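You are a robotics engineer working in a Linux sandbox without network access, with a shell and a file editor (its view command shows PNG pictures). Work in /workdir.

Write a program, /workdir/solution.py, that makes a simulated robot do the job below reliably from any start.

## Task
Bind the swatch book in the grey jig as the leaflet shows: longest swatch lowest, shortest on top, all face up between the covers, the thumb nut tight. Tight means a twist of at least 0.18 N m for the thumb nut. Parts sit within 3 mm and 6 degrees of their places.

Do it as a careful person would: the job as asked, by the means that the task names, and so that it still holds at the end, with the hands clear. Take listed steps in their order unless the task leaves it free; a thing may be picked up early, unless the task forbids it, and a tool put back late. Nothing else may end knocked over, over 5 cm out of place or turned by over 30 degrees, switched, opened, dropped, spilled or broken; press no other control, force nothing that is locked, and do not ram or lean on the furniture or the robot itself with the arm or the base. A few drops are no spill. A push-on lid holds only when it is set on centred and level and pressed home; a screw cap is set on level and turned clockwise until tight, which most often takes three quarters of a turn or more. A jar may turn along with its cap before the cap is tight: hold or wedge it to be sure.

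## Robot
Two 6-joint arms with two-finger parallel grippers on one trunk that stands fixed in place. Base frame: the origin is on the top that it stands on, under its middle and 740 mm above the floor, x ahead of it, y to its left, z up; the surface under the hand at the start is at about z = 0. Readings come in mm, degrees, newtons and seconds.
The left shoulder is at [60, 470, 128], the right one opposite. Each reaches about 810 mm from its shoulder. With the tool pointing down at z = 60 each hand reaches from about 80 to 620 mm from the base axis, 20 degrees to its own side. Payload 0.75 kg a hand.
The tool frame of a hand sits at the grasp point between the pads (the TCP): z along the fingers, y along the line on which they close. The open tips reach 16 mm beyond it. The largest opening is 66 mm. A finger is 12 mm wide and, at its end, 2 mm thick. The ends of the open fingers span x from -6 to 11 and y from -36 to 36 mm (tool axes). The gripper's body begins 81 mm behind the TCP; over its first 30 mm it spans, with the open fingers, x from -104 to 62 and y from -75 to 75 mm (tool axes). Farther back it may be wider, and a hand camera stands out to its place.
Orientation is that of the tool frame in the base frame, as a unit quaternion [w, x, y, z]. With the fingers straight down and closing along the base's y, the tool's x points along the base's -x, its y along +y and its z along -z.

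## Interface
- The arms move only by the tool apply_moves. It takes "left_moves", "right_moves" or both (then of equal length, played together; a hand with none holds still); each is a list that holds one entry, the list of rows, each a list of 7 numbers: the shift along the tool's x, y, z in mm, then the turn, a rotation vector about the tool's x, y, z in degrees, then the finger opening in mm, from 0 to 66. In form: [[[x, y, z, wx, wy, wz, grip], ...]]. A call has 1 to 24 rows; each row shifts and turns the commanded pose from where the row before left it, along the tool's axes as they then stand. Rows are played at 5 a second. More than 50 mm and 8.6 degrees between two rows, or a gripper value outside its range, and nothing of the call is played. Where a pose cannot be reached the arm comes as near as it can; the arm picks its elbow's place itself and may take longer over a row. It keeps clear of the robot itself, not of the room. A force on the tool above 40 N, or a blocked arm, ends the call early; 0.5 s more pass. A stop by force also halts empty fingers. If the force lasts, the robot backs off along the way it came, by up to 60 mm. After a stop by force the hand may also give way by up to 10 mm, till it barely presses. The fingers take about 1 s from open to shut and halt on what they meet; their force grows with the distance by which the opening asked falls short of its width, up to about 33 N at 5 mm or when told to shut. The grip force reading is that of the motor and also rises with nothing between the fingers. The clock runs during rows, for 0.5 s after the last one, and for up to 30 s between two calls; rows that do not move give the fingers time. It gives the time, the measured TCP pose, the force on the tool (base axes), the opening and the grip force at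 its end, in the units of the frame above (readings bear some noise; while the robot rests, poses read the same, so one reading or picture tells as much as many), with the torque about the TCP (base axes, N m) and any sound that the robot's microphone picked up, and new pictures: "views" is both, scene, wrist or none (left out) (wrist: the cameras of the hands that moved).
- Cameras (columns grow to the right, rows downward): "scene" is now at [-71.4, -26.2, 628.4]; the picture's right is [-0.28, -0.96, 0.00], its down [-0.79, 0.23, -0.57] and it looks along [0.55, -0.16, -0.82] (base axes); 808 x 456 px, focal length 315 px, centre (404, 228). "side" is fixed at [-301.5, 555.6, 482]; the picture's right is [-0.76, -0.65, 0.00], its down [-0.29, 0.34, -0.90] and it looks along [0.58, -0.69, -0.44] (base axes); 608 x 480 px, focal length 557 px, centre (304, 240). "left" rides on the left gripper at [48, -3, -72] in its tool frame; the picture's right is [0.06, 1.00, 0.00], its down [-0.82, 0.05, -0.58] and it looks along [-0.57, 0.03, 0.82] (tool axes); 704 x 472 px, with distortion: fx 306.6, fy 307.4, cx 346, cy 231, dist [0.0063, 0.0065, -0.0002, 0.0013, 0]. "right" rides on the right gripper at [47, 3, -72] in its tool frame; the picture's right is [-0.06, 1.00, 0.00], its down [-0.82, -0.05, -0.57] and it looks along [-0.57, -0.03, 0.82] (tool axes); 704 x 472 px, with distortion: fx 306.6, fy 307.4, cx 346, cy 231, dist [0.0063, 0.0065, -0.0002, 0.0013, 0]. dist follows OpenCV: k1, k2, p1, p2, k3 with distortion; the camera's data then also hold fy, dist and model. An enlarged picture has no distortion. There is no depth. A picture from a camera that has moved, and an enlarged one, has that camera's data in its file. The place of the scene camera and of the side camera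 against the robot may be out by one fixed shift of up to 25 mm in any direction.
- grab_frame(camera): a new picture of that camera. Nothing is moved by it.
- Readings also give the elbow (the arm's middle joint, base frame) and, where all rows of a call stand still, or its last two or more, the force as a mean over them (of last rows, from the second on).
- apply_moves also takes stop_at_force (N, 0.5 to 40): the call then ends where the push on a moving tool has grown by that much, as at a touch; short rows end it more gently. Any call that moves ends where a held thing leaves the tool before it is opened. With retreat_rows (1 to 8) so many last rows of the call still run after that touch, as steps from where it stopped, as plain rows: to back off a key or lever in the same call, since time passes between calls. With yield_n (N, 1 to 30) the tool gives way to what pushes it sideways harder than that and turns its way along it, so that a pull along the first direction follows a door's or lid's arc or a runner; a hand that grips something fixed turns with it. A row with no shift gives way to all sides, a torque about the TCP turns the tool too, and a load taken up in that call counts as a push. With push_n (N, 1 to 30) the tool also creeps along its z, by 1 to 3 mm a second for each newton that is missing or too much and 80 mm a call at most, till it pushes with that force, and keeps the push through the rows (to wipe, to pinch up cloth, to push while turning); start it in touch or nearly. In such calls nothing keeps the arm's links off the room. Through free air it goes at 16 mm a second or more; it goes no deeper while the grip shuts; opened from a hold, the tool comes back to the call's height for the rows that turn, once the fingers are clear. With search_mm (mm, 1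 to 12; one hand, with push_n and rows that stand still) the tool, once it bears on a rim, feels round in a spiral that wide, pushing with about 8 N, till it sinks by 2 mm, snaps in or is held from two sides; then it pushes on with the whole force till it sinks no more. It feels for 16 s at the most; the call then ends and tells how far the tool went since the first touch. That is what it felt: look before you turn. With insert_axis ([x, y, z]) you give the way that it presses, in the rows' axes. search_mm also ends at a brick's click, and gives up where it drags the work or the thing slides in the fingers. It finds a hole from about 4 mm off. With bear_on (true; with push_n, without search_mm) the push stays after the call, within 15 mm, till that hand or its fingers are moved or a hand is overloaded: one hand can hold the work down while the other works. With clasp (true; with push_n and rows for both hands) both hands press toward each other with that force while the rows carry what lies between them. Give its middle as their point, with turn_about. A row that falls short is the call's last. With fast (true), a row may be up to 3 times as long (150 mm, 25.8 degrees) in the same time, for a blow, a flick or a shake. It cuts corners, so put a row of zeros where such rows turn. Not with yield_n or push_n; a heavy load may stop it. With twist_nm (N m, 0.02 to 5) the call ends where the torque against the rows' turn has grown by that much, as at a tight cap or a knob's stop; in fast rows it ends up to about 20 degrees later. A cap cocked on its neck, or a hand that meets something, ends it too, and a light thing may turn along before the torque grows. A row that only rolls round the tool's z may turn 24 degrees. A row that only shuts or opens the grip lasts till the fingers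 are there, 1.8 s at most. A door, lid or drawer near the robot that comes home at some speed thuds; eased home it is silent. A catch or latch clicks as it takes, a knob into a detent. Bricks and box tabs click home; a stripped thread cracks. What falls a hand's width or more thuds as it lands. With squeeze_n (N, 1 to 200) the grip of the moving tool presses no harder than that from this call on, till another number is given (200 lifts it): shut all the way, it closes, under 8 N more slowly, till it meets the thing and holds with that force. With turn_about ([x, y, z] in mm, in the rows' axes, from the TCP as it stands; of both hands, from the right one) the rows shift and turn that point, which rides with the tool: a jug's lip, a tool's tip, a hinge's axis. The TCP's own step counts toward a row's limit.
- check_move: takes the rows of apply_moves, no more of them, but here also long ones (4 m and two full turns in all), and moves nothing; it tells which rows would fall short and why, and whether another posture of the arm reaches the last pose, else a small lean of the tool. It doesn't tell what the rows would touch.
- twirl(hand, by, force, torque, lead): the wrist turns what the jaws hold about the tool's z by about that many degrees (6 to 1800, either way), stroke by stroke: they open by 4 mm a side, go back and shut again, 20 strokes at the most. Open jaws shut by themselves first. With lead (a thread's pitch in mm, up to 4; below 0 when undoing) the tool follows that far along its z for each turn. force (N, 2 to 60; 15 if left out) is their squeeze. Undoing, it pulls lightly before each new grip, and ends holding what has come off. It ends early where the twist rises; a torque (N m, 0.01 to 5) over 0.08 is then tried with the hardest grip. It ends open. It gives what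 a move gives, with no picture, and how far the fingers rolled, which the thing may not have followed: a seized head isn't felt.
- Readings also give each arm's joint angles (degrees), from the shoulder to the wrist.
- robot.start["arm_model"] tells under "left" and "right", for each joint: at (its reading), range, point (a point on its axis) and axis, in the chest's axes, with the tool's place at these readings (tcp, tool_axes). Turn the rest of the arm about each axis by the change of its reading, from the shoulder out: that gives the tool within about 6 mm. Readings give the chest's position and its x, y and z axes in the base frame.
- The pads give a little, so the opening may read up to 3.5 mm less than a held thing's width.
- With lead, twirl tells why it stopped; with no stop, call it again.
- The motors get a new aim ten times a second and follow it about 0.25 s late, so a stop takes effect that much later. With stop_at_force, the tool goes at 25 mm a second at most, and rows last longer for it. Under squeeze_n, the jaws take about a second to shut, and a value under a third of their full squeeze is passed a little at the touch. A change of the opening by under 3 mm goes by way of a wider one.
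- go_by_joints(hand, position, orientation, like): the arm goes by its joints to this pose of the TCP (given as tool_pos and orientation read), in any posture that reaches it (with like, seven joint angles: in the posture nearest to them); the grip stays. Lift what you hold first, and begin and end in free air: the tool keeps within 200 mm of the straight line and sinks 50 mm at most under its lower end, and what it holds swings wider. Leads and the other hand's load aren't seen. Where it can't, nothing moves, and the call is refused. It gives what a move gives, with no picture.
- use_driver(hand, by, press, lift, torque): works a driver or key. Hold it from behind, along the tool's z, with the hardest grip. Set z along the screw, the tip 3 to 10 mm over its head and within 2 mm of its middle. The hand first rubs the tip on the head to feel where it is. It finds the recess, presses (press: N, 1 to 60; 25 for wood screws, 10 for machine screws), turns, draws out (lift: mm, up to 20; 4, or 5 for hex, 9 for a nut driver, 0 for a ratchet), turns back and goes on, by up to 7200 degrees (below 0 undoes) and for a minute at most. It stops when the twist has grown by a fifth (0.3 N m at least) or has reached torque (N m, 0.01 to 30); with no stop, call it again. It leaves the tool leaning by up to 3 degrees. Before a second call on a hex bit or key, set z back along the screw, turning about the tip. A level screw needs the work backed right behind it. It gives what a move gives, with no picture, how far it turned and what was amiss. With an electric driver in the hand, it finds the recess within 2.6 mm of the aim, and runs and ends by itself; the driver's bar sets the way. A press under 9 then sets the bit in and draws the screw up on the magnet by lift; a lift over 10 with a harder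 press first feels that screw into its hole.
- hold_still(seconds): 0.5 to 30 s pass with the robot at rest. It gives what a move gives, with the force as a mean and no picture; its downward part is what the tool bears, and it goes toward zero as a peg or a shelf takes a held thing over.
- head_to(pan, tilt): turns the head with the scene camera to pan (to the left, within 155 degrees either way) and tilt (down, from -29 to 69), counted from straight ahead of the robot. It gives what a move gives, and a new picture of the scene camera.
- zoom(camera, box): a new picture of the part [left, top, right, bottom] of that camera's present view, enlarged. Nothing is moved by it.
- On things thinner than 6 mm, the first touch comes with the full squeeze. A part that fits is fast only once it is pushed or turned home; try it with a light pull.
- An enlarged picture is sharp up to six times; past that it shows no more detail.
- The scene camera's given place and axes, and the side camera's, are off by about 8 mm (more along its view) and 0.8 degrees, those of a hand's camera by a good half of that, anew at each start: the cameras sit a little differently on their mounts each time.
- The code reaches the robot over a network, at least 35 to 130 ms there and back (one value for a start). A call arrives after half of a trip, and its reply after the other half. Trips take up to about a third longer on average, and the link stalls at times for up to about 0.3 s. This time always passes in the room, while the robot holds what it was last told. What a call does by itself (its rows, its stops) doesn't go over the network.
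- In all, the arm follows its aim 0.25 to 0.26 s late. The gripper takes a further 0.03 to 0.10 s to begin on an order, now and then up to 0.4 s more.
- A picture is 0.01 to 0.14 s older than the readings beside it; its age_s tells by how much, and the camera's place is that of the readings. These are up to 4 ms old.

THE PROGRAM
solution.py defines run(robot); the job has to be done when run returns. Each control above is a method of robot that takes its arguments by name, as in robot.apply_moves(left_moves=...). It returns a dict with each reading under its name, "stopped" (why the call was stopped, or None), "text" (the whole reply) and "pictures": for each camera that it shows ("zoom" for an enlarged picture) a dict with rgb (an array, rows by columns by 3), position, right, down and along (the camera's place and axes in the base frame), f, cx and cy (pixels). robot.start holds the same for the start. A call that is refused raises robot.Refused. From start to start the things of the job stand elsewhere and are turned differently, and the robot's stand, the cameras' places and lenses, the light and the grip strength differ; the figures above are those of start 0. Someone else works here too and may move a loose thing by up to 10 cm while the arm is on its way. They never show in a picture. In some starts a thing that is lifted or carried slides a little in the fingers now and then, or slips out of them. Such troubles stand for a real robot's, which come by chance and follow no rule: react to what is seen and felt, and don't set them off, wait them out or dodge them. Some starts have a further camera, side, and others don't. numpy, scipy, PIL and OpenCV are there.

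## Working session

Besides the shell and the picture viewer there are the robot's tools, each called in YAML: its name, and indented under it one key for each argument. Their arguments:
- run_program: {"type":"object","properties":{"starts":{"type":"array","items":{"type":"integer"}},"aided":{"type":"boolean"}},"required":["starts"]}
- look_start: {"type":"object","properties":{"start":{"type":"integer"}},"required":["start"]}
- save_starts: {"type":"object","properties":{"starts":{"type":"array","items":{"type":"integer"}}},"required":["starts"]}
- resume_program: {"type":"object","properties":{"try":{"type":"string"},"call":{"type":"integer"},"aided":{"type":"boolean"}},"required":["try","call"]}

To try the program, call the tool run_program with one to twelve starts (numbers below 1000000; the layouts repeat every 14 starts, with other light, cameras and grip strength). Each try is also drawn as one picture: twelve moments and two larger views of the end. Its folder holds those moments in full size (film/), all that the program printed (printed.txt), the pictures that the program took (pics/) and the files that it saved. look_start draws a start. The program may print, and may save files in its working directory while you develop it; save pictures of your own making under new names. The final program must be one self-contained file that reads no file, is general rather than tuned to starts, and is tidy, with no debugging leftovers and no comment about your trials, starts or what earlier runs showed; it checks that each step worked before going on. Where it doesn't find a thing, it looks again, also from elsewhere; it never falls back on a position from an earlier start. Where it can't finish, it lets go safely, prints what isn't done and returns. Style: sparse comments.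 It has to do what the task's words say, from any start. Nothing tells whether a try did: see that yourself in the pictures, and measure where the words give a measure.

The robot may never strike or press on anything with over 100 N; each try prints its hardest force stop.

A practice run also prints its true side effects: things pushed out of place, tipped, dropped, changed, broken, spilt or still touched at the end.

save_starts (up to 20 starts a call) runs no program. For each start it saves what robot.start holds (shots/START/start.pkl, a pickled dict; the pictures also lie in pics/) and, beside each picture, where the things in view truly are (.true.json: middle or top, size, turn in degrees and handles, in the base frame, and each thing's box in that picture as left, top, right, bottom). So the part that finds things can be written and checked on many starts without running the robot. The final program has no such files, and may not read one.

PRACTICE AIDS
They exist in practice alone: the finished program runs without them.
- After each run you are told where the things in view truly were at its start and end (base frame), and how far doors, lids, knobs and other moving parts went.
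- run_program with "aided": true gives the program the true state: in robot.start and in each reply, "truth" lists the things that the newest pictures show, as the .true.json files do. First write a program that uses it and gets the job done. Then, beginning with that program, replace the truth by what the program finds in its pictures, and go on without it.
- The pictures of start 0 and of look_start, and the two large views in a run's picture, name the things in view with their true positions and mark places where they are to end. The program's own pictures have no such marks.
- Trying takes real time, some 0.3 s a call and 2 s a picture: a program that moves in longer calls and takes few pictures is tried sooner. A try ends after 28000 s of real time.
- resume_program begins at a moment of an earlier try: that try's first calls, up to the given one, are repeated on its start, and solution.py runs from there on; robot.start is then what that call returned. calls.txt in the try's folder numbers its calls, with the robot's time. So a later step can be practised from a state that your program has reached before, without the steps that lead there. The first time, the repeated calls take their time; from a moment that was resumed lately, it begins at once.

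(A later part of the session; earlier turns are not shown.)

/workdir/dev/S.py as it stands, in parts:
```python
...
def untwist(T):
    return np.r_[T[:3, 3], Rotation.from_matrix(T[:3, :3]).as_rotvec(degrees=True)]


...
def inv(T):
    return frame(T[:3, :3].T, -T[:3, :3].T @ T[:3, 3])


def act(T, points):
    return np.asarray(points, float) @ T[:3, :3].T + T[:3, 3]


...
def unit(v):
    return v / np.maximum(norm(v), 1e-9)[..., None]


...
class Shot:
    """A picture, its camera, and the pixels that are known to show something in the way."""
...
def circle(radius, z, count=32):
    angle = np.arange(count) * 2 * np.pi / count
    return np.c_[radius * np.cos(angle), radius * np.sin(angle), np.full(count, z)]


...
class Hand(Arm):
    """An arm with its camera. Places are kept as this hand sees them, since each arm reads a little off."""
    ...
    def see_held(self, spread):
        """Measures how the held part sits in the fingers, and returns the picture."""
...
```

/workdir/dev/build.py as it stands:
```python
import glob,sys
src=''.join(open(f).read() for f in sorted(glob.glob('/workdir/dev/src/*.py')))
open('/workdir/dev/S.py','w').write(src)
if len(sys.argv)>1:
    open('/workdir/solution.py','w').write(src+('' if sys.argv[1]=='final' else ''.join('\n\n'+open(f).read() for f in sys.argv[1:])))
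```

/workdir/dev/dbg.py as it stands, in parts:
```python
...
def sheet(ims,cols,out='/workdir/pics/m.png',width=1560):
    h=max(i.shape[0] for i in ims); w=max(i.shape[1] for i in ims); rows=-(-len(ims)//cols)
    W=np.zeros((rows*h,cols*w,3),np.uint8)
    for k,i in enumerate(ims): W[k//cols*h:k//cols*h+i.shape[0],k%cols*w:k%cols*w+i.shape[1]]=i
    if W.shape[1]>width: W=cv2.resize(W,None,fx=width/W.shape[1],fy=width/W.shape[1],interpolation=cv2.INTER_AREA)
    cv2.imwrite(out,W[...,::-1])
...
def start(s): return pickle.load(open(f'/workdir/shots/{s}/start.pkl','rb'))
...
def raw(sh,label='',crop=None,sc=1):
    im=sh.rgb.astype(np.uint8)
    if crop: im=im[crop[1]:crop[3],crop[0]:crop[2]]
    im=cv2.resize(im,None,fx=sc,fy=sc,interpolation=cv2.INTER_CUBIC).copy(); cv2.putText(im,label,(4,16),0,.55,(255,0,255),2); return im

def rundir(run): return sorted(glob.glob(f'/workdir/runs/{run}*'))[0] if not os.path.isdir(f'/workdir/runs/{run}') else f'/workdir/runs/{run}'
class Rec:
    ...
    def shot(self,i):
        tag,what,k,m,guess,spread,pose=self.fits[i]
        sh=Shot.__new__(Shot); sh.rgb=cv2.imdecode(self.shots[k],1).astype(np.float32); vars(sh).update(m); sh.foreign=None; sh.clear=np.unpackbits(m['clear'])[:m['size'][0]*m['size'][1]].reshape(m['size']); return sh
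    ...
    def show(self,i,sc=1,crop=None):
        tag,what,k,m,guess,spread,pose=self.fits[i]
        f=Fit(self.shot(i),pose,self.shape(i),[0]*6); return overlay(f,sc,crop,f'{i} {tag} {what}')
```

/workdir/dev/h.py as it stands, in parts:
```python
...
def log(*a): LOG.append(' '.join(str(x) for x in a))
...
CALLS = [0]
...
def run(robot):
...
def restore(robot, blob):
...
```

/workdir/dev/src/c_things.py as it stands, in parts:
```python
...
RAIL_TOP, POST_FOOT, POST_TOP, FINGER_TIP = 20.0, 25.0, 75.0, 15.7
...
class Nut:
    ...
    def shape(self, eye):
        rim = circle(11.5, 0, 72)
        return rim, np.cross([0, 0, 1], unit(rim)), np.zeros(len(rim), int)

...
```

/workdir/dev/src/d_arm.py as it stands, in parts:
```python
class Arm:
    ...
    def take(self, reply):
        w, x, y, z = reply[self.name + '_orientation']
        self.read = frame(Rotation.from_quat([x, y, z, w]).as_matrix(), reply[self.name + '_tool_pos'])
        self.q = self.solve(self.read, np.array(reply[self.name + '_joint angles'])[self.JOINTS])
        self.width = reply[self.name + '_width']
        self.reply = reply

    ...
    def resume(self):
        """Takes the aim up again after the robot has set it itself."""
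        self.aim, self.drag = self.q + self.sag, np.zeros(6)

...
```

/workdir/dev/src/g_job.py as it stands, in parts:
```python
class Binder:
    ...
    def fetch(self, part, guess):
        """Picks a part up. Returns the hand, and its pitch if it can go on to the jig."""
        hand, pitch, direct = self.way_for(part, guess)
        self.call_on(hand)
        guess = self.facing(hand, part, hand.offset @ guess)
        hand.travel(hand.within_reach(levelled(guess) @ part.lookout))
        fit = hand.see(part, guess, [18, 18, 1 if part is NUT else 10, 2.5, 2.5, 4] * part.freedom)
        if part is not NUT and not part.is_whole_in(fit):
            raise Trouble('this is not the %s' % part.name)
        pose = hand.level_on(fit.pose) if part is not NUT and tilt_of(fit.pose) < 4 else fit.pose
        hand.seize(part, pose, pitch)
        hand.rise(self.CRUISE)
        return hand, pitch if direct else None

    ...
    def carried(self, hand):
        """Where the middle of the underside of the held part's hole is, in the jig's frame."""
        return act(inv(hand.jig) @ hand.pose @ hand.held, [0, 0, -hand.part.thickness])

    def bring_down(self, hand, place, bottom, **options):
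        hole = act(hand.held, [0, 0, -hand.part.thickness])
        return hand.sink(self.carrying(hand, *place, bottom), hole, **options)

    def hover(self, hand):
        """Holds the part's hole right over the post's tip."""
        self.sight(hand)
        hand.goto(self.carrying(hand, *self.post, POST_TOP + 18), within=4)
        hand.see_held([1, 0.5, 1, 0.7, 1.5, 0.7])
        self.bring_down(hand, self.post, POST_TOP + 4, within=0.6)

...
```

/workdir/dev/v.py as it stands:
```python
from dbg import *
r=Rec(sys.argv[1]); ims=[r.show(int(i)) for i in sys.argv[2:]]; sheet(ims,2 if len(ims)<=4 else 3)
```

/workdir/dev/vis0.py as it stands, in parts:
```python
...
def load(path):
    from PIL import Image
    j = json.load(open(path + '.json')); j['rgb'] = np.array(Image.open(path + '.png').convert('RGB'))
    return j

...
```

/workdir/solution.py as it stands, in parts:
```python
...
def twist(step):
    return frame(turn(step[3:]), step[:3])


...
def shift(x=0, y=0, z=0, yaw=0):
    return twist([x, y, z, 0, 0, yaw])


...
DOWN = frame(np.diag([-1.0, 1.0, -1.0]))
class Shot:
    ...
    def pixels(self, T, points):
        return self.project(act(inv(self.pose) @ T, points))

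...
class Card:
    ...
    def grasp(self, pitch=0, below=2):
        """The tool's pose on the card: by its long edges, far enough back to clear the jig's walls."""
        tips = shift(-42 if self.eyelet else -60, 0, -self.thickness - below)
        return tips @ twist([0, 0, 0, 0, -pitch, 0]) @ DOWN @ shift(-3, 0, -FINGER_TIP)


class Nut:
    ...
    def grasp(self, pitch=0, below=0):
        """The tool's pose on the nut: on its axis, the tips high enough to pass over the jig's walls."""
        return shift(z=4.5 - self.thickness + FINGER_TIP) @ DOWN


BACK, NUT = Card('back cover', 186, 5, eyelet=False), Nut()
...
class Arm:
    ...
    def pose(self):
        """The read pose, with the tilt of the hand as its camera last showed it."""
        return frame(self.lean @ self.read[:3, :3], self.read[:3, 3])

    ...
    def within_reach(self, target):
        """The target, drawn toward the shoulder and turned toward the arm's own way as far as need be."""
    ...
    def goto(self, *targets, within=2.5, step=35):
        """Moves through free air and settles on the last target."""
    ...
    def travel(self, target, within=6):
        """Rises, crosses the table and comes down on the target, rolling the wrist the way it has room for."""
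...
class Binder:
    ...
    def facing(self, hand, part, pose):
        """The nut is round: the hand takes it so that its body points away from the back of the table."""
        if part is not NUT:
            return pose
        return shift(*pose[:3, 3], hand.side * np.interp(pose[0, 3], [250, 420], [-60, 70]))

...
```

```bash
cd /workdir/dev; python3 v.py 017_start17 44 46 50 52; ls ../runs/017_start4 ../runs/017_start4/film; grep -A12 "add \['thumb" ../runs/017_start4/log.txt | cut -c1-200
```

```text
../runs/017_start4:
calls.txt
film
film.png
log.txt
more.pkl
pics
printed.txt
rec.pkl
solution.py

../runs/017_start4/film:
00_0s.png
01_61s.png
02_83s.png
03_119s.png
04_152s.png
05_215s.png
06_270s.png
07_384s.png
08_473s.png
09_649s.png
10_760s.png
11_859s.png
add ['thumb nut'] call 564 t 765
way_for ['thumb nut'] call 564 t 765
   way right (0, True)
  #166 add/fetch thumb nut [ 469.1 -335.3   15.6   -0.    -0.   -70. ] d [ 3.5  0.9  0.1  0.  -0.  -0. ] sup [0.33]
way_for ['thumb nut'] call 566 t 771
   way left (0, False)
  #167 add/fetch thumb nut [337.9 569.8  16.5  -0.   -0.   -3.5] d [13.7  5.1 -0.  -0.  -0.  -0. ] sup [0.33]
way_for ['thumb nut'] call 570 t 784
   way left (0, False)
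  #168 add/fetch thumb nut [275.8 647.7  16.6  -0.   -0.  -57.4] d [ 1.3 25.7  0.   0.  -0.  -0. ] sup [0.18]
survey [] call 572 t 789
way_for ['thumb nut'] call 579 t 797
   way right (0, True)
```

View /workdir/pics/m.png

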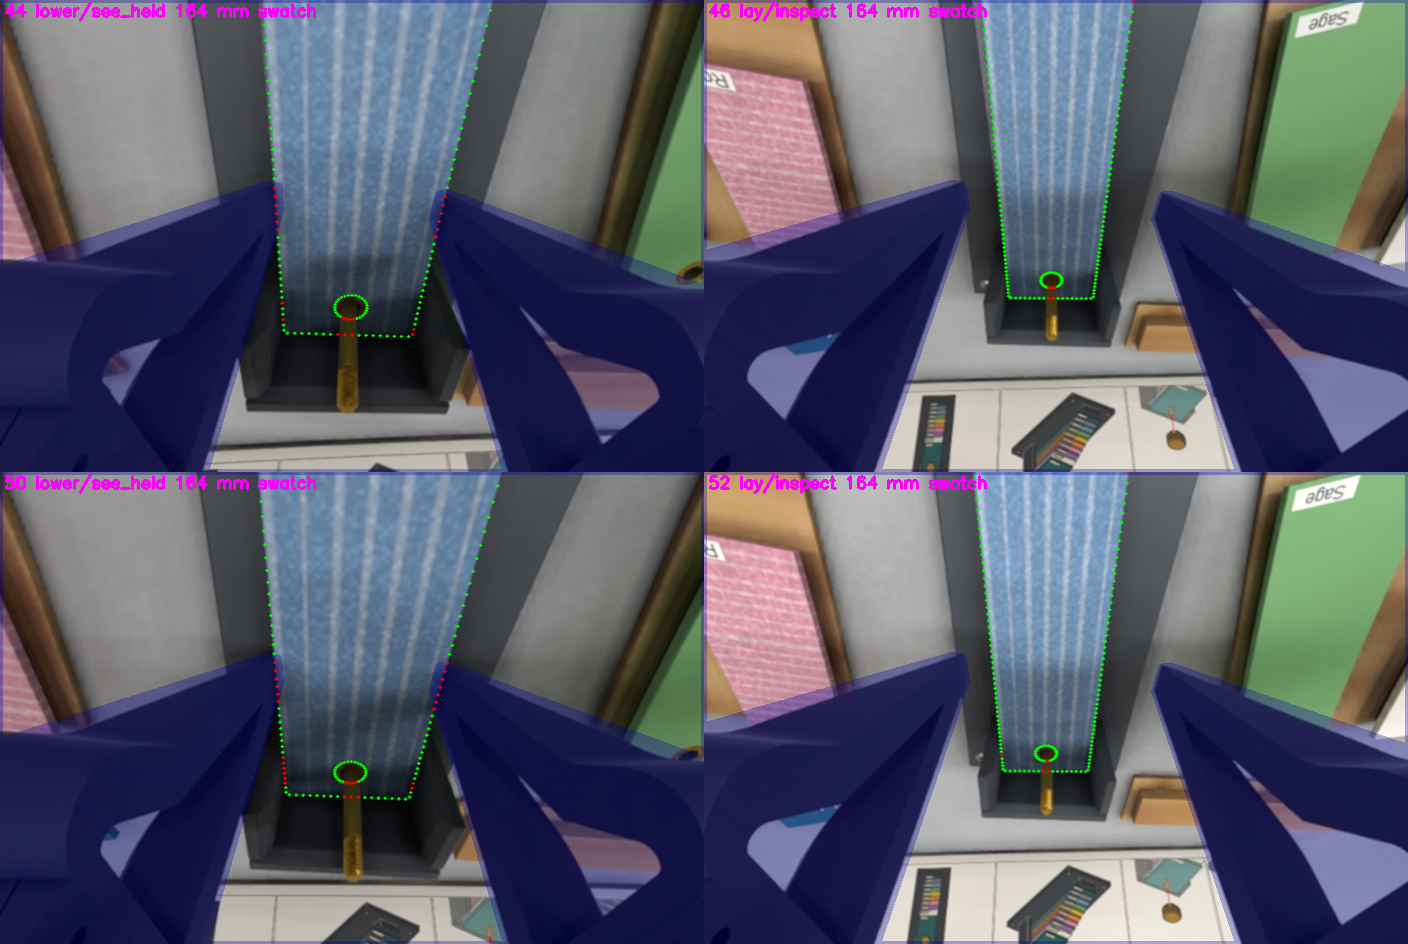

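```bash
cd /workdir/dev; sed -n 140,148p ../runs/017_start17/calls.txt | cut -c1-400; python3 - <<'E'
from dbg import *
r=Rec('017_start4'); 
ims=[r.show(166,3,(250,150,450,330)), raw(r.shot(166),'',(250,150,450,330),3)]
sheet(ims,2)
E
```

```text
140 221.8 s apply_moves
141 222.9 s apply_moves
142 223.9 s apply_moves
143 224.0 s grab_frame
144 226.4 s apply_moves
145 228.1 s apply_moves
146 229.5 s apply_moves
147 229.6 s grab_frame
148 233.9 s apply_moves
```

View /workdir/pics/m.png

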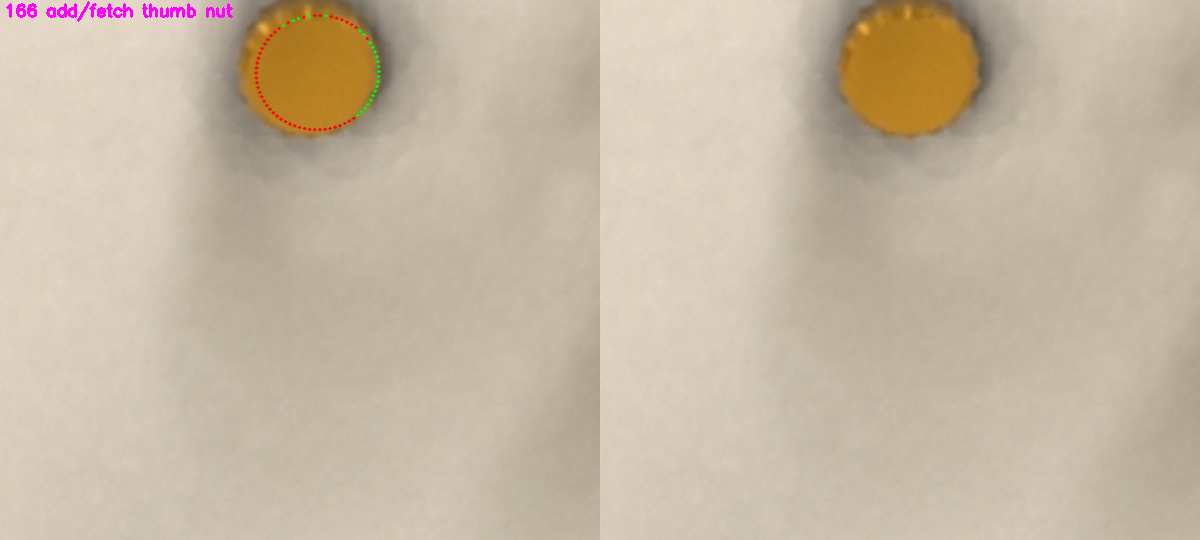

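View /workdir/runs/017_start4/film.png

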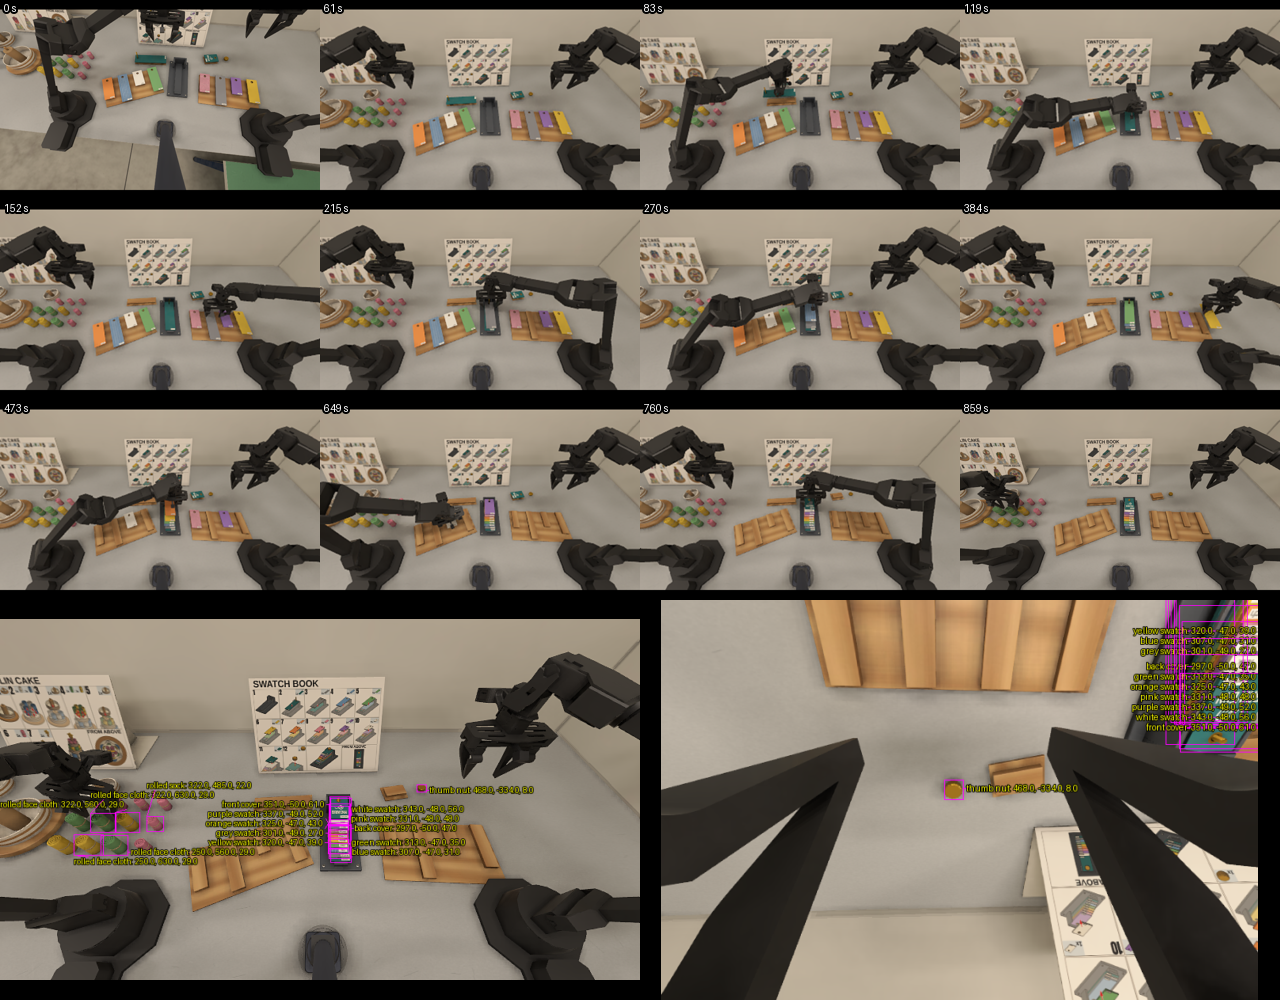

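```bash
cd /workdir/dev; cat > mk.py <<'E'
"""mk.py RUN CALL exp.py : solution.py = core + harness + state + experiment"""
import sys,pickle,subprocess,base64,zlib
sys.path.insert(0,'/workdir/dev')
subprocess.run(['python3','/workdir/dev/build.py'])
from dbg import rundir
_,S=pickle.load(open(rundir(sys.argv[1])+'/more.pkl','rb'))
call=int(sys.argv[2])
if call not in S: print(sorted(S)); sys.exit(1)
open('/tmp/state.py','w').write("import base64,zlib\nBLOB=zlib.decompress(base64.b64decode(%r))\n"%base64.b64encode(zlib.compress(S[call])))
subprocess.run(['python3','/workdir/dev/build.py','/workdir/dev/h.py','/tmp/state.py',sys.argv[3]])
E
cat > e6.py <<'E'
def experiment(robot):
    b = restore(robot, BLOB); h = b.hands[1]; out = []
    print(sorted(robot.start.keys()), list(robot.start.get('pictures', {})))
    nut = b.facing(h, NUT, shift(469, -335, 15))
    def snap(tag, centre):
        sh = h.shot(); uv = sh.pixels(centre, np.array([[0, 0, -7.]]))[0]
        box = [int(v) for v in (uv[0] - 75, max(uv[1] - 55, 0), uv[0] + 75, uv[1] + 55)]
        z = robot.zoom(camera=h.name, box=box)['pictures']['zoom']
        out.append((tag, z, h.read.copy(), h.pose.copy(), h.mount, h.nominal, h.width, centre))
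    h.travel(h.within_reach(nut @ NUT.lookout)); snap('lookout', nut)
    h.goto(nut @ shift(z=30) @ NUT.grasp()); snap('30', nut)
    h.goto(nut @ shift(z=12) @ NUT.grasp()); snap('12', nut)
    h.goto(nut @ shift(-50, 0, 15) @ twist([0, 0, 0, 0, -40, 0]) @ DOWN); snap('side', nut)
    h.goto(nut @ shift(z=30) @ NUT.grasp())
    pickle.dump(out, open('out.pkl', 'wb'))
E
python3 mk.py 017_start4 564 e6.py; sed -n 563,566p ../runs/017_start4/calls.txt
```

```text
563 764.6 s apply_moves
564 764.7 s grab_frame
565 771.2 s apply_moves
566 771.3 s grab_frame
```

resume_program:
  try: "017_start4"
  call: 564
  aided: true

```text
start 4: the program ran to its end; ended at 779 s after 14 calls; force stops 0; side effects: none; picture: runs/018_start4/film.png
truly, at the start (base frame, mm): back cover middle [409.0, 121.0, 43.0], turned 4.0 degrees; grey swatch middle [244.0, -279.0, 18.0], turned -93.0 degrees; blue swatch middle [206.0, 235.0, 18.0], turned -67.0 degrees; green swatch middle [276.0, 80.0, 18.0], turned -67.0 degrees; yellow swatch middle [255.0, -450.0, 18.0], turned -93.0 degrees; orange swatch middle [190.0, 320.0, 18.0], turned -67.0 degrees; pink swatch middle [278.0, -195.0, 18.0], turned -93.0 degrees; purple swatch middle [276.0, -365.0, 18.0], turned -93.0 degrees; white swatch middle [271.0, 170.0, 18.0], turned -67.0 degrees; front cover middle [453.0, -240.0, 19.0], turned -170.0 degrees; thumb nut middle [468.0, -334.0, 8.0], turned -98.0 degrees; card rest middle [409.0, 121.0, 8.0], turned 4.0 degrees; card rest middle [242.0, -321.0, 8.0], turned -93.0 degrees; card rest middle [222.0, 196.0, 8.0], turned -67.0 degrees; card rest middle [453.0, -240.0, 8.0], turned -170.0 degrees; leaflet middle [640.0, 11.0, 133.0], turned -89.0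 degrees
truly, at the end (base frame, mm): back cover middle [297.0, -49.0, 47.0], turned -90.0 degrees; grey swatch middle [301.0, -52.0, 27.0], turned -89.0 degrees; blue swatch middle [309.0, -50.0, 31.0], turned -90.0 degrees; green swatch middle [314.0, -50.0, 35.0], turned -90.0 degrees; yellow swatch middle [320.0, -50.0, 39.0], turned -91.0 degrees; orange swatch middle [326.0, -50.0, 43.0], turned -90.0 degrees; pink swatch middle [331.0, -49.0, 48.0], turned -92.0 degrees; purple swatch middle [337.0, -50.0, 52.0], turned -91.0 degrees; white swatch middle [344.0, -50.0, 56.0], turned -91.0 degrees; front cover middle [350.0, -50.0, 61.0], turned -90.0 degrees; thumb nut middle [468.0, -334.0, 8.0], turned -98.0 degrees; card rest middle [451.0, -241.0, 8.0], turned -170.0 degrees; card rest middle [242.0, -321.0, 8.0], turned -93.0 degrees; rolled sock middle [322.0, 485.0, 22.0], turned -23.0 degrees; rolled sock middle [250.0, 485.0, 22.0], turned -90.0 degrees; card rest middle [222.0, 196.0, 8.0], turned -67.0 degrees
['arm_model', 'chest axes', 'chest position', 'head pan, tilt', 'left_elbow', 'left_finger_force', 'left_joint angles', 'left_moment', 'left_orientation', 'left_tool_pos', 'left_width', 'left_wrist_force', 'pictures', 'right_elbow', 'right_finger_force', 'right_joint angles', 'right_moment', 'right_orientation', 'right_tool_pos', 'right_width', 'right_wrist_force', 'stopped', 't', 'taken', 'text', 'truth'] ['right']
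```

```bash
cd /workdir/dev; python3 - <<'E'
from dbg import *
o=pickle.load(open(rundir('018')+'/out.pkl','rb'))
ims=[]
for tag,z,read,pose,mount,nominal,w,c in o:
    sh=Shot(z); sh.pose=pose@mount; print(tag,sh.rgb.shape,sh.f,untwist(inv(c)@sh.pose)[:3])
    im=sh.rgb.astype(np.uint8).copy()
    for zz in (0,-15):
        for u in sh.pixels(c,circle(13,zz,60)): cv2.circle(im,tuple(int(v) for v in u),1,(0,0,255),-1)
    ims.append(im)
sheet(ims,2)
E
```

```text
lookout (474, 704, 3) [1325.4 1325.4] [-68.11   0.88 160.67]
30 (474, 704, 3) [1326.4 1326.4] [-41.9    3.15 106.64]
12 (474, 704, 3) [1325.4 1325.4] [-41.2    2.15  86.02]
side (474, 704, 3) [1324.5 1324.5] [-123.22    3.25   40.68]
```

View /workdir/pics/m.png

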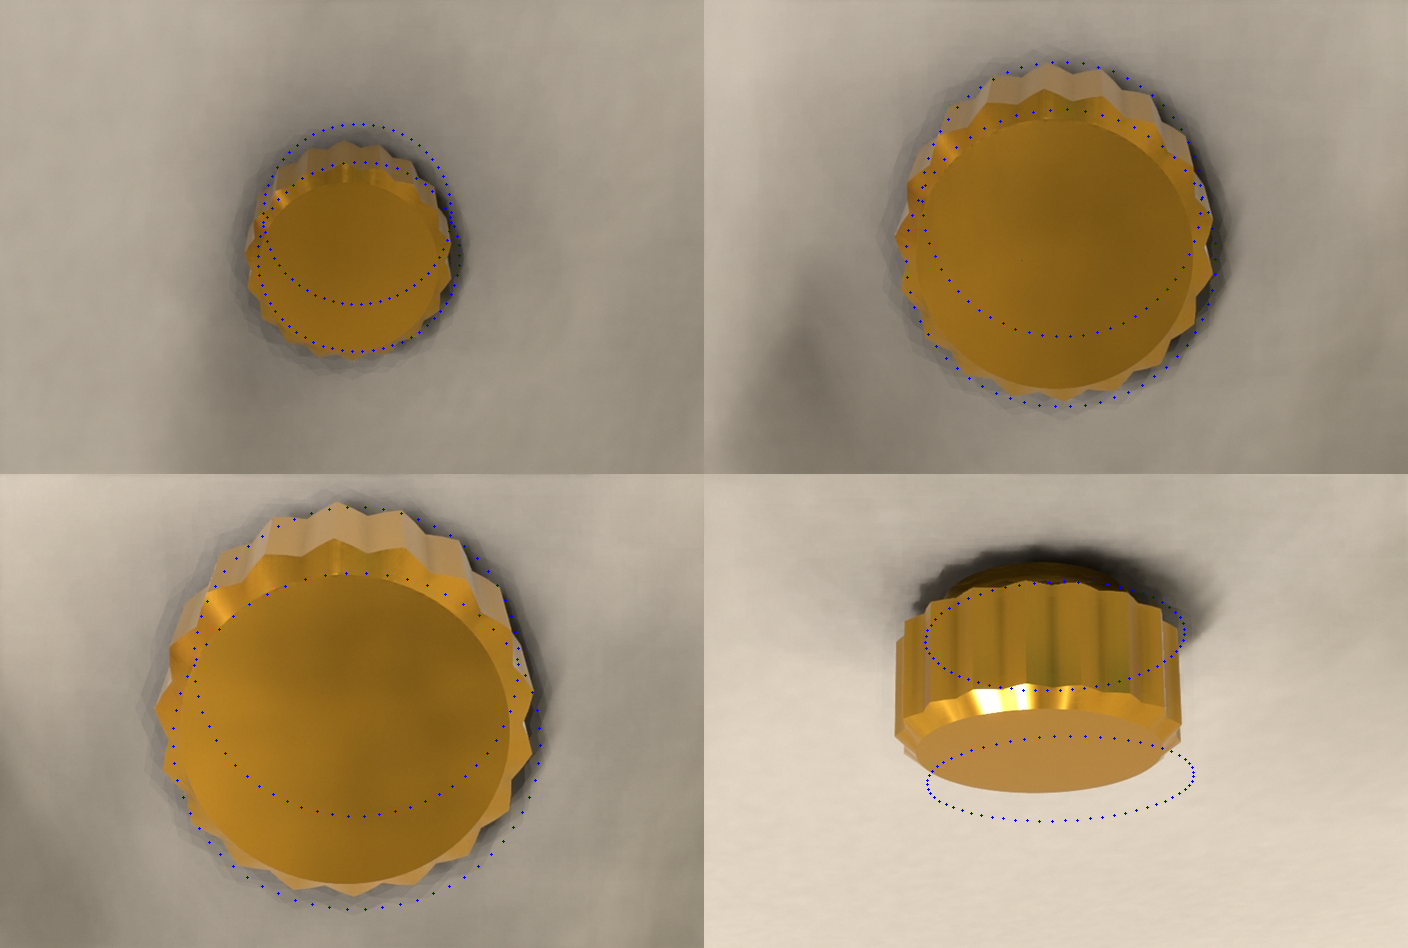

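```bash
cd /workdir/dev; python3 - <<'E'
p='src/c_things.py'; s=open(p).read()
s=s.replace("rim = circle(11.5, 0, 72)\n        return rim, np.cross([0, 0, 1], unit(rim)), np.zeros(len(rim), int)","rim = circle(12.7, 0, 72)\n        return rim - [0, 0, 1.5], np.cross([0, 0, 1], unit(rim)), np.zeros(len(rim), int)")
open(p,'w').write(s)
p='src/g_job.py'; s=open(p).read()
s=s.replace("[18, 18, 1 if part is NUT else 10, 2.5, 2.5, 4]","[18, 18, 5 if part is NUT else 10, 2.5, 2.5, 4]")
open(p,'w').write(s)
E
cat > e7.py <<'E'
def experiment(robot):
    b = restore(robot, BLOB); h = b.hands[1]; out = []
    def tr():
        t = {x['name']: x for x in robot.grab_frame(camera='scene')['truth']}
        log('   TRUTH', [(k, t[k].get('middle'), t[k].get('turn')) for k in ('thumb nut', 'back cover', 'front cover', 'grey swatch') if k in t])
    def snap(tag, centre):
        sh = h.shot(); uv = sh.pixels(centre, np.array([[0, 0, -7.]]))[0]
        box = [int(v) for v in (uv[0] - 105, max(uv[1] - 70, 0), uv[0] + 105, uv[1] + 70)]
        r = robot.zoom(camera=h.name, box=box); z = r['pictures']['zoom']
        log('   TRUTH', [x for x in r.get('truth', []) if x['name'] == 'thumb nut'])
        out.append((tag, z, h.read.copy(), h.pose.copy(), h.mount, h.nominal, h.width, centre))
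    try:
        h, _ = b.fetch(NUT, shift(466, -336, 15) @ inv(h.offset))
        log('held', untwist(h.held), h.width)
        b.hover(h); snap('hover', h.pose @ h.held); log('CALL', CALLS[0])
        b.bring_down(h, b.post, POST_TOP - 7, within=3, press=7)
        h.see_held([1, 0.5, 2.5, 1, 4, 1]); snap('down', h.pose @ h.held); log('carried', b.carried(h), 'held', untwist(h.held)); tr()
        where = h.pose @ h.held
        for _ in range(3):
            h.take(robot.twirl(hand=h.name, by=360, force=20, lead=1.0))
            h.resume(); h.grip = 40
            snap('twirled', where); tr(); log('tool', untwist(inv(h.jig) @ h.pose @ DOWN))
    finally:
        pickle.dump(out, open('out.pkl', 'wb'))
E
python3 mk.py 017_start4 564 e7.py
```

```text
(no output)
```

resume_program:
  try: "017_start4"
  call: 564
  aided: true

```text
start 4: the program ran to its end; ended at 992 s after 49 calls; force stops 0; side effects: swatch front is still touched; swatch nut is still touched; picture: runs/019_start4/film.png
truly, at the start (base frame, mm): back cover middle [409.0, 121.0, 43.0], turned 4.0 degrees; grey swatch middle [244.0, -279.0, 18.0], turned -93.0 degrees; blue swatch middle [206.0, 235.0, 18.0], turned -67.0 degrees; green swatch middle [276.0, 80.0, 18.0], turned -67.0 degrees; yellow swatch middle [255.0, -450.0, 18.0], turned -93.0 degrees; orange swatch middle [190.0, 320.0, 18.0], turned -67.0 degrees; pink swatch middle [278.0, -195.0, 18.0], turned -93.0 degrees; purple swatch middle [276.0, -365.0, 18.0], turned -93.0 degrees; white swatch middle [271.0, 170.0, 18.0], turned -67.0 degrees; front cover middle [453.0, -240.0, 19.0], turned -170.0 degrees; thumb nut middle [468.0, -334.0, 8.0], turned -98.0 degrees; card rest middle [409.0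, 121.0, 8.0], turned 4.0 degrees; card rest middle [242.0, -321.0, 8.0], turned -93.0 degrees; card rest middle [222.0, 196.0, 8.0], turned -67.0 degrees; card rest middle [453.0, -240.0, 8.0], turned -170.0 degrees; leaflet middle [640.0, 11.0, 133.0], turned -89.0 degrees
truly, at the end (base frame, mm): back cover middle [296.0, -52.0, 49.0], turned -90.0 degrees; grey swatch middle [301.0, -52.0, 28.0], turned -88.0 degrees; blue swatch middle [307.0, -50.0, 32.0], turned -90.0 degrees; green swatch middle [313.0, -51.0, 37.0], turned -90.0 degrees; yellow swatch middle [319.0, -51.0, 41.0], turned -90.0 degrees; orange swatch middle [325.0, -51.0, 45.0], turned -90.0 degrees; pink swatch middle [331.0, -51.0, 49.0], turned -90.0 degrees; purple swatch middle [337.0, -51.0, 54.0], turned -90.0 degrees; white swatch middle [343.0, -51.0, 58.0], turned -90.0 degrees; front cover middle [350.0, -54.0, 63.0], turned -86.0 degrees; thumb nut middle [373.0, -54.0, 76.0], turned 44.0 degrees; card rest middle [409.0, 121.0, 8.0], turned 4.0 degrees; card rest middle [451.0, -241.0, 8.0], turned -170.0 degrees; leaflet middle [640.0, 11.0, 133.0], turned -89.0 degrees; rolled sock middle [322.0, 485.0, 22.0], turned -23.0 degrees; card rest middle [222.0, 196.0, 8.0], turned -67.0 degrees
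```

```bash
cd /workdir/dev; cut -c1-700 ../runs/019_start4/log.txt; cat > z.py <<'E'
from dbg import *
o=pickle.load(open(rundir(sys.argv[1])+'/out.pkl','rb'))
ims=[]
for tag,z,read,pose,mount,nominal,w,c in o:
    sh=Shot(z); sh.pose=pose@mount
    im=sh.rgb.astype(np.uint8).copy()
    for u in sh.pixels(c,circle(12.7,-1.5,60)): cv2.circle(im,tuple(int(v) for v in u),1,(0,0,255),-1)
    cv2.putText(im,tag,(4,16),0,.55,(255,0,255),2); ims.append(im)
sheet(ims,3 if len(ims)>4 else 2)
E
python3 z.py 019
```

```text
way_for ['thumb nut'] call 0 t 0
   way right (0, True)
  #0 experiment/fetch thumb nut [ 467.2 -333.6   21.6   -0.    -0.   -70. ] d [-1.8  2.   6.6  0.  -0.  -0. ] sup [1.0]
seize ['right', 'thumb nut'] call 2 t 768
  #1 fetch/seize thumb nut [ 467.9 -333.    19.4   -0.    -0.   -70. ] d [-0.4  0.8 -2.2 -0.   0.  -0. ] sup [0.89]
    sink fetch/seize True -0.8,-0.2,7.1 0.0,-0.1,3.7 -0.3,-0.3,-0.7 rot [-0.  -0.1  0.2] F [0.7, 0.5, 0.7] elbow 99
  #2 fetch/seize thumb nut [ 467.5 -332.6   18.    -0.    -0.   -70. ] d [-0.6 -0.2 -1.4  0.   0.   0. ] sup [0.69]
    sink fetch/seize True -0.1,-1.2,10.5 0.7,0.4,7.0 0.8,0.1,2.9 -0.2,1.2,-0.1 -0.6,-1.6,-1.5 0.5,0.7,-1.5 -0.1,0.1,-1.7 rot [ 0.2  0.3 -0.2] F [1.3, 0.7, 0.4] elbow 100
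held [ -0.1  -0.    3.5   0.3 179.7  -0.3] 24.6
sight ['right'] call 16 t 785
  #3 line_up/see_held thumb nut [330.8 -45.2  92.    0.1  -0.1  -2. ] d [-0.6 -0.3 -1.   0.   0.   0. ] sup [0.6]
  #4 hover/sight jig_shape [372.8 -45.3   0.8  -0.   -0.   -1.9] d [ 0.6  0.9  0.  -0.  -0.  -0. ] sup [1.0, 1.0]
  #5 sight/see_post tip_shape [372.  -44.8  75.8  -0.   -0.   -1.9] d [-0.   0.4 -0.  -0.   0.   0. ] sup [1.0]
  #6 hover/see_held thumb nut [372.1 -44.7 108.3  -0.1   0.1  -1.9] d [ 0.3  0.2 -0.4  0.   0.   0. ] sup [0.69]
    sink experiment/hover True 0.0,0.1,13.5 0.3,1.0,7.8 -0.3,0.2,2.4 1.9,-0.1,2.1 -0.5,-1.0,-1.2 -0.6,0.0,-1.6 rot [-0.   0.3 -0.1] F [0.1, 0.5, 1.1] elbow 62
   TRUTH [{'name': 'thumb nut', 'centre': [375.0, -50.0, 84.0], 'size': [26.0, 26.0, 15.0], 'yaw': -31.0, 'tilt': 1, 'foot_top_z': [76.0, 92.0]}]
CALL 28
    sink run/experiment False -0.4,0.4,9.2 -0.3,0.4,5.6 -0.0,0.6,3.5 0.3,1.0,2.4 0.4,1.0,2.4 0.4,1.0,2.3 rot [ 0.2 -0.1  0.1] F [1.8, 5.3, 11.1] elbow 63
  #7 experiment/see_held thumb nut [372.3 -43.7  86.    0.3  -0.1  -1.9] d [-0.   0.2 -0.1  0.  -0.  -0. ] sup [0.65]
   TRUTH [{'name': 'thumb nut', 'centre': [375.0, -50.0, 77.0], 'size': [26.0, 26.0, 15.0], 'yaw': -31.0, 'tilt': 0, 'foot_top_z': [69.0, 84.0]}]
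carried [-0.4  1.7 70.2] held [  0.3   0.1   5.    0.3 179.7  -0.3]
   TRUTH [('thumb nut', None, None), ('back cover', None, None), ('front cover', None, None), ('grey swatch', None, None)]
  STOPPED twirl the arm has no room for the strokes
   twirl {'hand': 'right', 'by': 360, 'force': 20, 'lead': 1.0} t: 834.2 | left_tool_pos: [296.3, 333.5, 264.9] | left_orientation: [-0.034, -0.001, 0.999, 0.001] | left_wrist_force: [-0.5, 1.3, -0.1] | left_moment: [-0.03, 0.04, -0.04] | left_width: 66.1 | left_finger_force: 0.1 | left_joint angles: [28.7, -13.8, 0.0, 97.9, 1.9, 99.3, 29.0] | left_elbow: [47.7, 473.8, 433.1] | right_tool_pos: [371.9, -46.1, 94.8] | right_orientation: [-0.002, 0.787, 0.617, 0.0] | right_wrist_force: [0.7, 0.9, -0.9] | right_moment: [-0.04, -0.03, 0.07] | right_width: 24.6 | right_finger_force: 22.3 | right_joint angles: [53.6, 37.1, 0.0, 59.9, 0.2, 82.9, 157.4] | right_elbow: [197.5, -286.3, 332.2] | chest
   TRUTH [{'name': 'thumb nut', 'centre': [375.0, -50.0, 77.0], 'size': [26.0, 26.0, 15.0], 'yaw': -132.0, 'tilt': 0, 'foot_top_z': [69.0, 84.0]}]
   TRUTH [('thumb nut', None, None), ('back cover', None, None), ('front cover', None, None), ('grey swatch', None, None)]
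tool [  -1.2   -1.5   94.1   -2.3   -0.7 -101.9]
   twirl {'hand': 'right', 'by': 360, 'force': 20, 'lead': 1.0} t: 905.8 | left_tool_pos: [296.3, 333.6, 265.0] | left_orientation: [-0.034, -0.001, 0.999, 0.001] | left_wrist_force: [-0.3, -0.1, 0.3] | left_mean force: [0.09, -0.03, 0.16] | left_moment: [0.0, 0.02, 0.0] | left_width: 66.1 | left_finger_force: 0.0 | left_joint angles: [28.7, -13.8, 0.0, 97.9, 1.9, 99.3, 28.9] | left_elbow: [49.3, 479.3, 435.4] | right_tool_pos: [374.4, -40.1, 80.8] | right_orientation: [-0.01, 0.725, 0.689, 0.006] | right_wrist_force: [2.5, 4.0, -0.2] | right_mean force: [1.75, 2.98, 0.88] | right_moment: [-0.07, -0.02, 0.01] | right_width: 66.0 | right_finger_force: 0.1 | right_joint angles: [53.4, 38.5, 
   TRUTH [{'name': 'thumb nut', 'centre': [376.0, -49.0, 76.0], 'size': [26.0, 26.0, 15.0], 'yaw': -61.0, 'tilt': 0, 'foot_top_z': [68.0, 83.0]}]
   TRUTH [('thumb nut', None, None), ('back cover', None, None), ('front cover', None, None), ('grey swatch', None, None)]
tool [  1.    4.3  80.3  -1.7   0.7 -90.9]
  STOPPED twirl the grip shut on nothing
   twirl {'hand': 'right', 'by': 360, 'force': 20, 'lead': 1.0} t: 991.5 | left_tool_pos: [296.3, 333.6, 265.0] | left_orientation: [-0.034, -0.001, 0.999, 0.001] | left_wrist_force: [0.6, -0.1, -0.1] | left_mean force: [-0.15, 0.01, -0.04] | left_moment: [0.0, 0.01, -0.04] | left_width: 66.1 | left_finger_force: 0.2 | left_joint angles: [28.7, -13.8, 0.0, 97.9, 1.9, 99.3, 28.9] | left_elbow: [49.3, 479.3, 435.4] | right_tool_pos: [380.4, -29.6, 82.9] | right_orientation: [-0.034, 0.874, 0.484, 0.018] | right_wrist_force: [2.2, 4.2, 0.5] | right_mean force: [2.83, 4.22, 0.59] | right_moment: [0.12, -0.03, 0.01] | right_width: 0.0 | right_finger_force: 17.2 | right_joint angles: [52.9, 39.1
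   TRUTH [{'name': 'thumb nut', 'centre': [373.0, -54.0, 76.0], 'size': [26.0, 26.0, 15.0], 'yaw': 44.0, 'tilt': 4, 'foot_top_z': [67.0, 85.0]}]
   TRUTH [('thumb nut', None, None), ('back cover', None, None), ('front cover', None, None), ('grey swatch', None, None)]
tool [   6.3   14.9   82.1    0.1    3.4 -120.1]
END real 236 calls 49
```

View /workdir/pics/m.png

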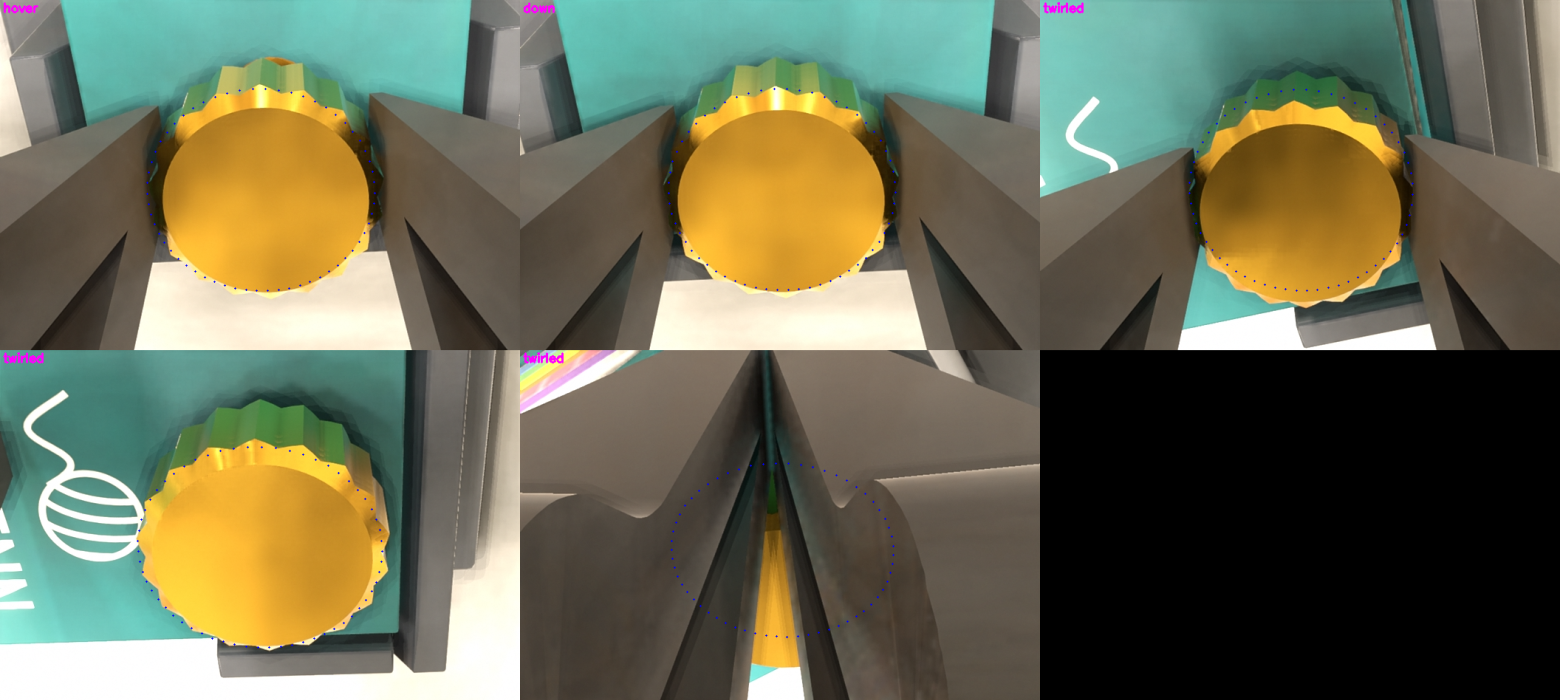

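```bash
cd /workdir/dev; sed -n '/add \[.164/,/add \[.152/p' ../runs/017_start4/log.txt | cut -c1-220 | grep -v "sink fetch"; python3 - <<'E'
from dbg import *
class R: pass
r=R(); r.start=start(4)
for n in ('left','right'):
    h=Hand(r,n); print(act(inv(h.home),h.points[5]), h.home[:3,:3].T@h.axes[5], act(inv(h.home),h.points[4]))
E
```

```text
add ['164 mm swatch'] call 152 t 231
way_for ['164 mm swatch'] call 152 t 231
   way left (20, True)
  #51 add/fetch 164 mm swatch [265.4 272.8  20.4   0.1   0.1  24.2] d [-6.2  3.1 -1.1  0.2  0.1  2.2] sup [1.0, 1.0, 1.0, 1.0]
seize ['left', '164 mm swatch'] call 155 t 243
  #52 fetch/seize 164 mm swatch [268.7 280.3  18.8   0.   -0.9  26.4] d [ 6.   5.8 -1.8 -0.2 -0.9  2.2] sup [0.97, 1.0, 0.0, 1.0]
  #53 fetch/seize 164 mm swatch [268.7 280.8  19.1  -0.2  -0.6  26.7] d [ 0.9  0.3  1.2 -0.3 -0.6  0.2] sup [0.97, 1.0, 0.0, 1.0]
sight ['left'] call 167 t 260
  #54 line_up/see_held 164 mm swatch [341.2 -36.1  79.   -0.1   0.7   1.1] d [ 0.2 -0.8  0.7 -0.4  0.6 -0.2] sup [0.92, 1.0, 0.0, 1.0]
  #55 hover/sight jig_shape [381.2 -31.9  -4.    0.    0.    1.6] d [-0.2 -0.6 -0.3  0.   0.  -0. ] sup [0.0, 1.0]
  #56 sight/see_post tip_shape [383.4 -34.   71.    0.    0.    1.6] d [ 0.8 -0.9  0.  -0.  -0.   0. ] sup [0.65]
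  #57 hover/see_held 164 mm swatch [383.5 -33.5  92.2   0.2  -0.3   1.9] d [ 0.1  0.  -0.1 -0.  -0.3  0.1] sup [0.98, 1.0, 0.0, 1.0]
    sink thread/hover True 0.2,0.4,13.2 -0.5,-1.3,8.8 0.0,1.6,0.8 0.0,1.1,-0.7 -0.4,0.2,-1.3 rot [0.3 0.2 0. ] F [0.8, -1.6, 1.2] elbow 42
    sink lay/thread True -0.4,0.2,9.7 0.2,-1.1,8.1 -0.2,0.4,2.4 0.1,0.3,2.0 -0.2,1.4,-2.9 rot [0.6 0.3 0. ] F [1.6, -4.1, 1.0] elbow 44
  #58 thread/see_held 164 mm swatch [382.9 -32.6  65.1   0.9   0.2   1.6] d [ 0.1 -0.  -0.1  0.3 -0.  -0. ] sup [0.97, 0.89, 0.0, 0.89]
lower ['left'] call 181 t 276
    sink lay/lower False 2.4,-0.6,33.8 2.0,-0.2,27.9 -0.3,-0.5,18.1 -0.4,-0.4,11.2 -0.1,-0.1,5.6 0.1,0.2,3.7 0.3,0.1,3.2 0.6,-0.2,3.1 rot [0.  1.1 0.1] F [-0.2, -0.9, 10.5] elbow 49
  #59 lower/see_held 164 mm swatch [381.4 -32.   36.8   0.1  -4.4   1. ] d [ 0.6  0.2  2.4 -0.1 -5.4 -0.7] sup [0.79, 0.89, 0.0, 0.89]
    mv lay/lower miss [-0.1 -1.1 -0.3] F [-3.8, 8.4, -3.0] w 52.9 part [-0.8 -1.4 44.2 -0.3  0.3 -0.3]
    sink lay/lower False 0.9,-1.4,8.9 1.0,-1.2,8.5 0.9,-1.3,6.3 1.0,-1.3,5.0 1.0,-1.5,2.9 1.0,-1.4,2.7 rot [-0.5  0.1 -0.2] F [0.4, -1.5, 5.5] elbow 45
  #60 lower/see_held 164 mm swatch [380.1 -33.2  34.6  -0.6   1.9   2.2] d [-0.5 -0.2  0.6 -0.1  1.8  0.7] sup [1.0, 0.94, 0.0, 0.89]
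    mv lay/lower miss [ 1.  -0.9 -1.4] F [4.0, -8.0, -1.3] w 52.9 part [-0.8 -0.9 41.  -0.1  0.3  0.1]
    sink lay/lower False -0.8,-0.9,5.6 -0.8,-0.8,5.7 -0.1,-0.6,5.6 0.2,-1.3,4.6 0.5,-1.3,4.9 rot [-0.2 -0.9 -0.2] F [0.4, -1.1, 7.0] elbow 48
  #61 lower/see_held 164 mm swatch [381.2 -33.2  36.2  -0.1  -0.9   1.5] d [-0.1  0.   0.   0.1  0.   0. ] sup [1.0, 0.94, 0.0, 0.89]
    mv lay/lower miss [-1.  -0.8 -1.2] F [-4.8, 8.7, -2.7] w 52.9 part [-1.1 -0.9 42.6 -0.2  0.4 -0.2]
    sink lay/lower False 1.4,-0.9,7.3 1.3,-1.1,6.4 1.3,-0.6,4.8 1.4,-0.8,3.8 1.4,-0.7,3.5 1.5,-0.7,3.4 rot [-0.7  0.8  0. ] F [2.4, -5.2, 10.7] elbow 47
  #62 lower/see_held 164 mm swatch [380.  -32.7  34.7  -0.7   0.8   1.6] d [-0.1 -0.   0.1 -0.  -0.1 -0. ] sup [1.0, 0.94, 0.0, 0.89]
    mv lay/lower miss [ 1.  -0.9  2.5] F [-0.4, 1.7, -3.2] w 52.9 part [-1.6 -0.9 45.1 -0.3  0.2  0.1]
inspect ['left', '164 mm swatch'] call 211 t 308
  #63 inspect/see_jig jig_shape [381.  -31.7  -3.5  -0.1  -0.1   1.6] d [-0.2  0.2  0.5 -0.1 -0.1  0.1] sup [1.0, 0.96]
  #64 lay/inspect 164 mm swatch [381.2 -30.9  29.7  -0.1   0.2   1.5] d [-1.7  2.8 -0.1 -0.1  0.2 -0.1] sup [0.98, 0.89, 0.93]
  #65 inspect/see_post tip_shape [381.5 -31.6  71.4   0.    0.    1.6] d [-1.4  2.  -0.   0.   0.   0. ] sup [0.89]
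   IN JIG [ 0.4  0.7 33.3 -0.1  0.2 -0.1] want z 33.34 post [ 0.7 -0. ]
add ['152 mm swatch'] call 214 t 311
[ -0.     0.04 -95.03] [-0.  0. -1.] [  -0.07    0.08 -199.76]
[  0.05  -0.06 -94.91] [ 0. -0.  1.] [  -0.04   -0.02 -199.73]
```

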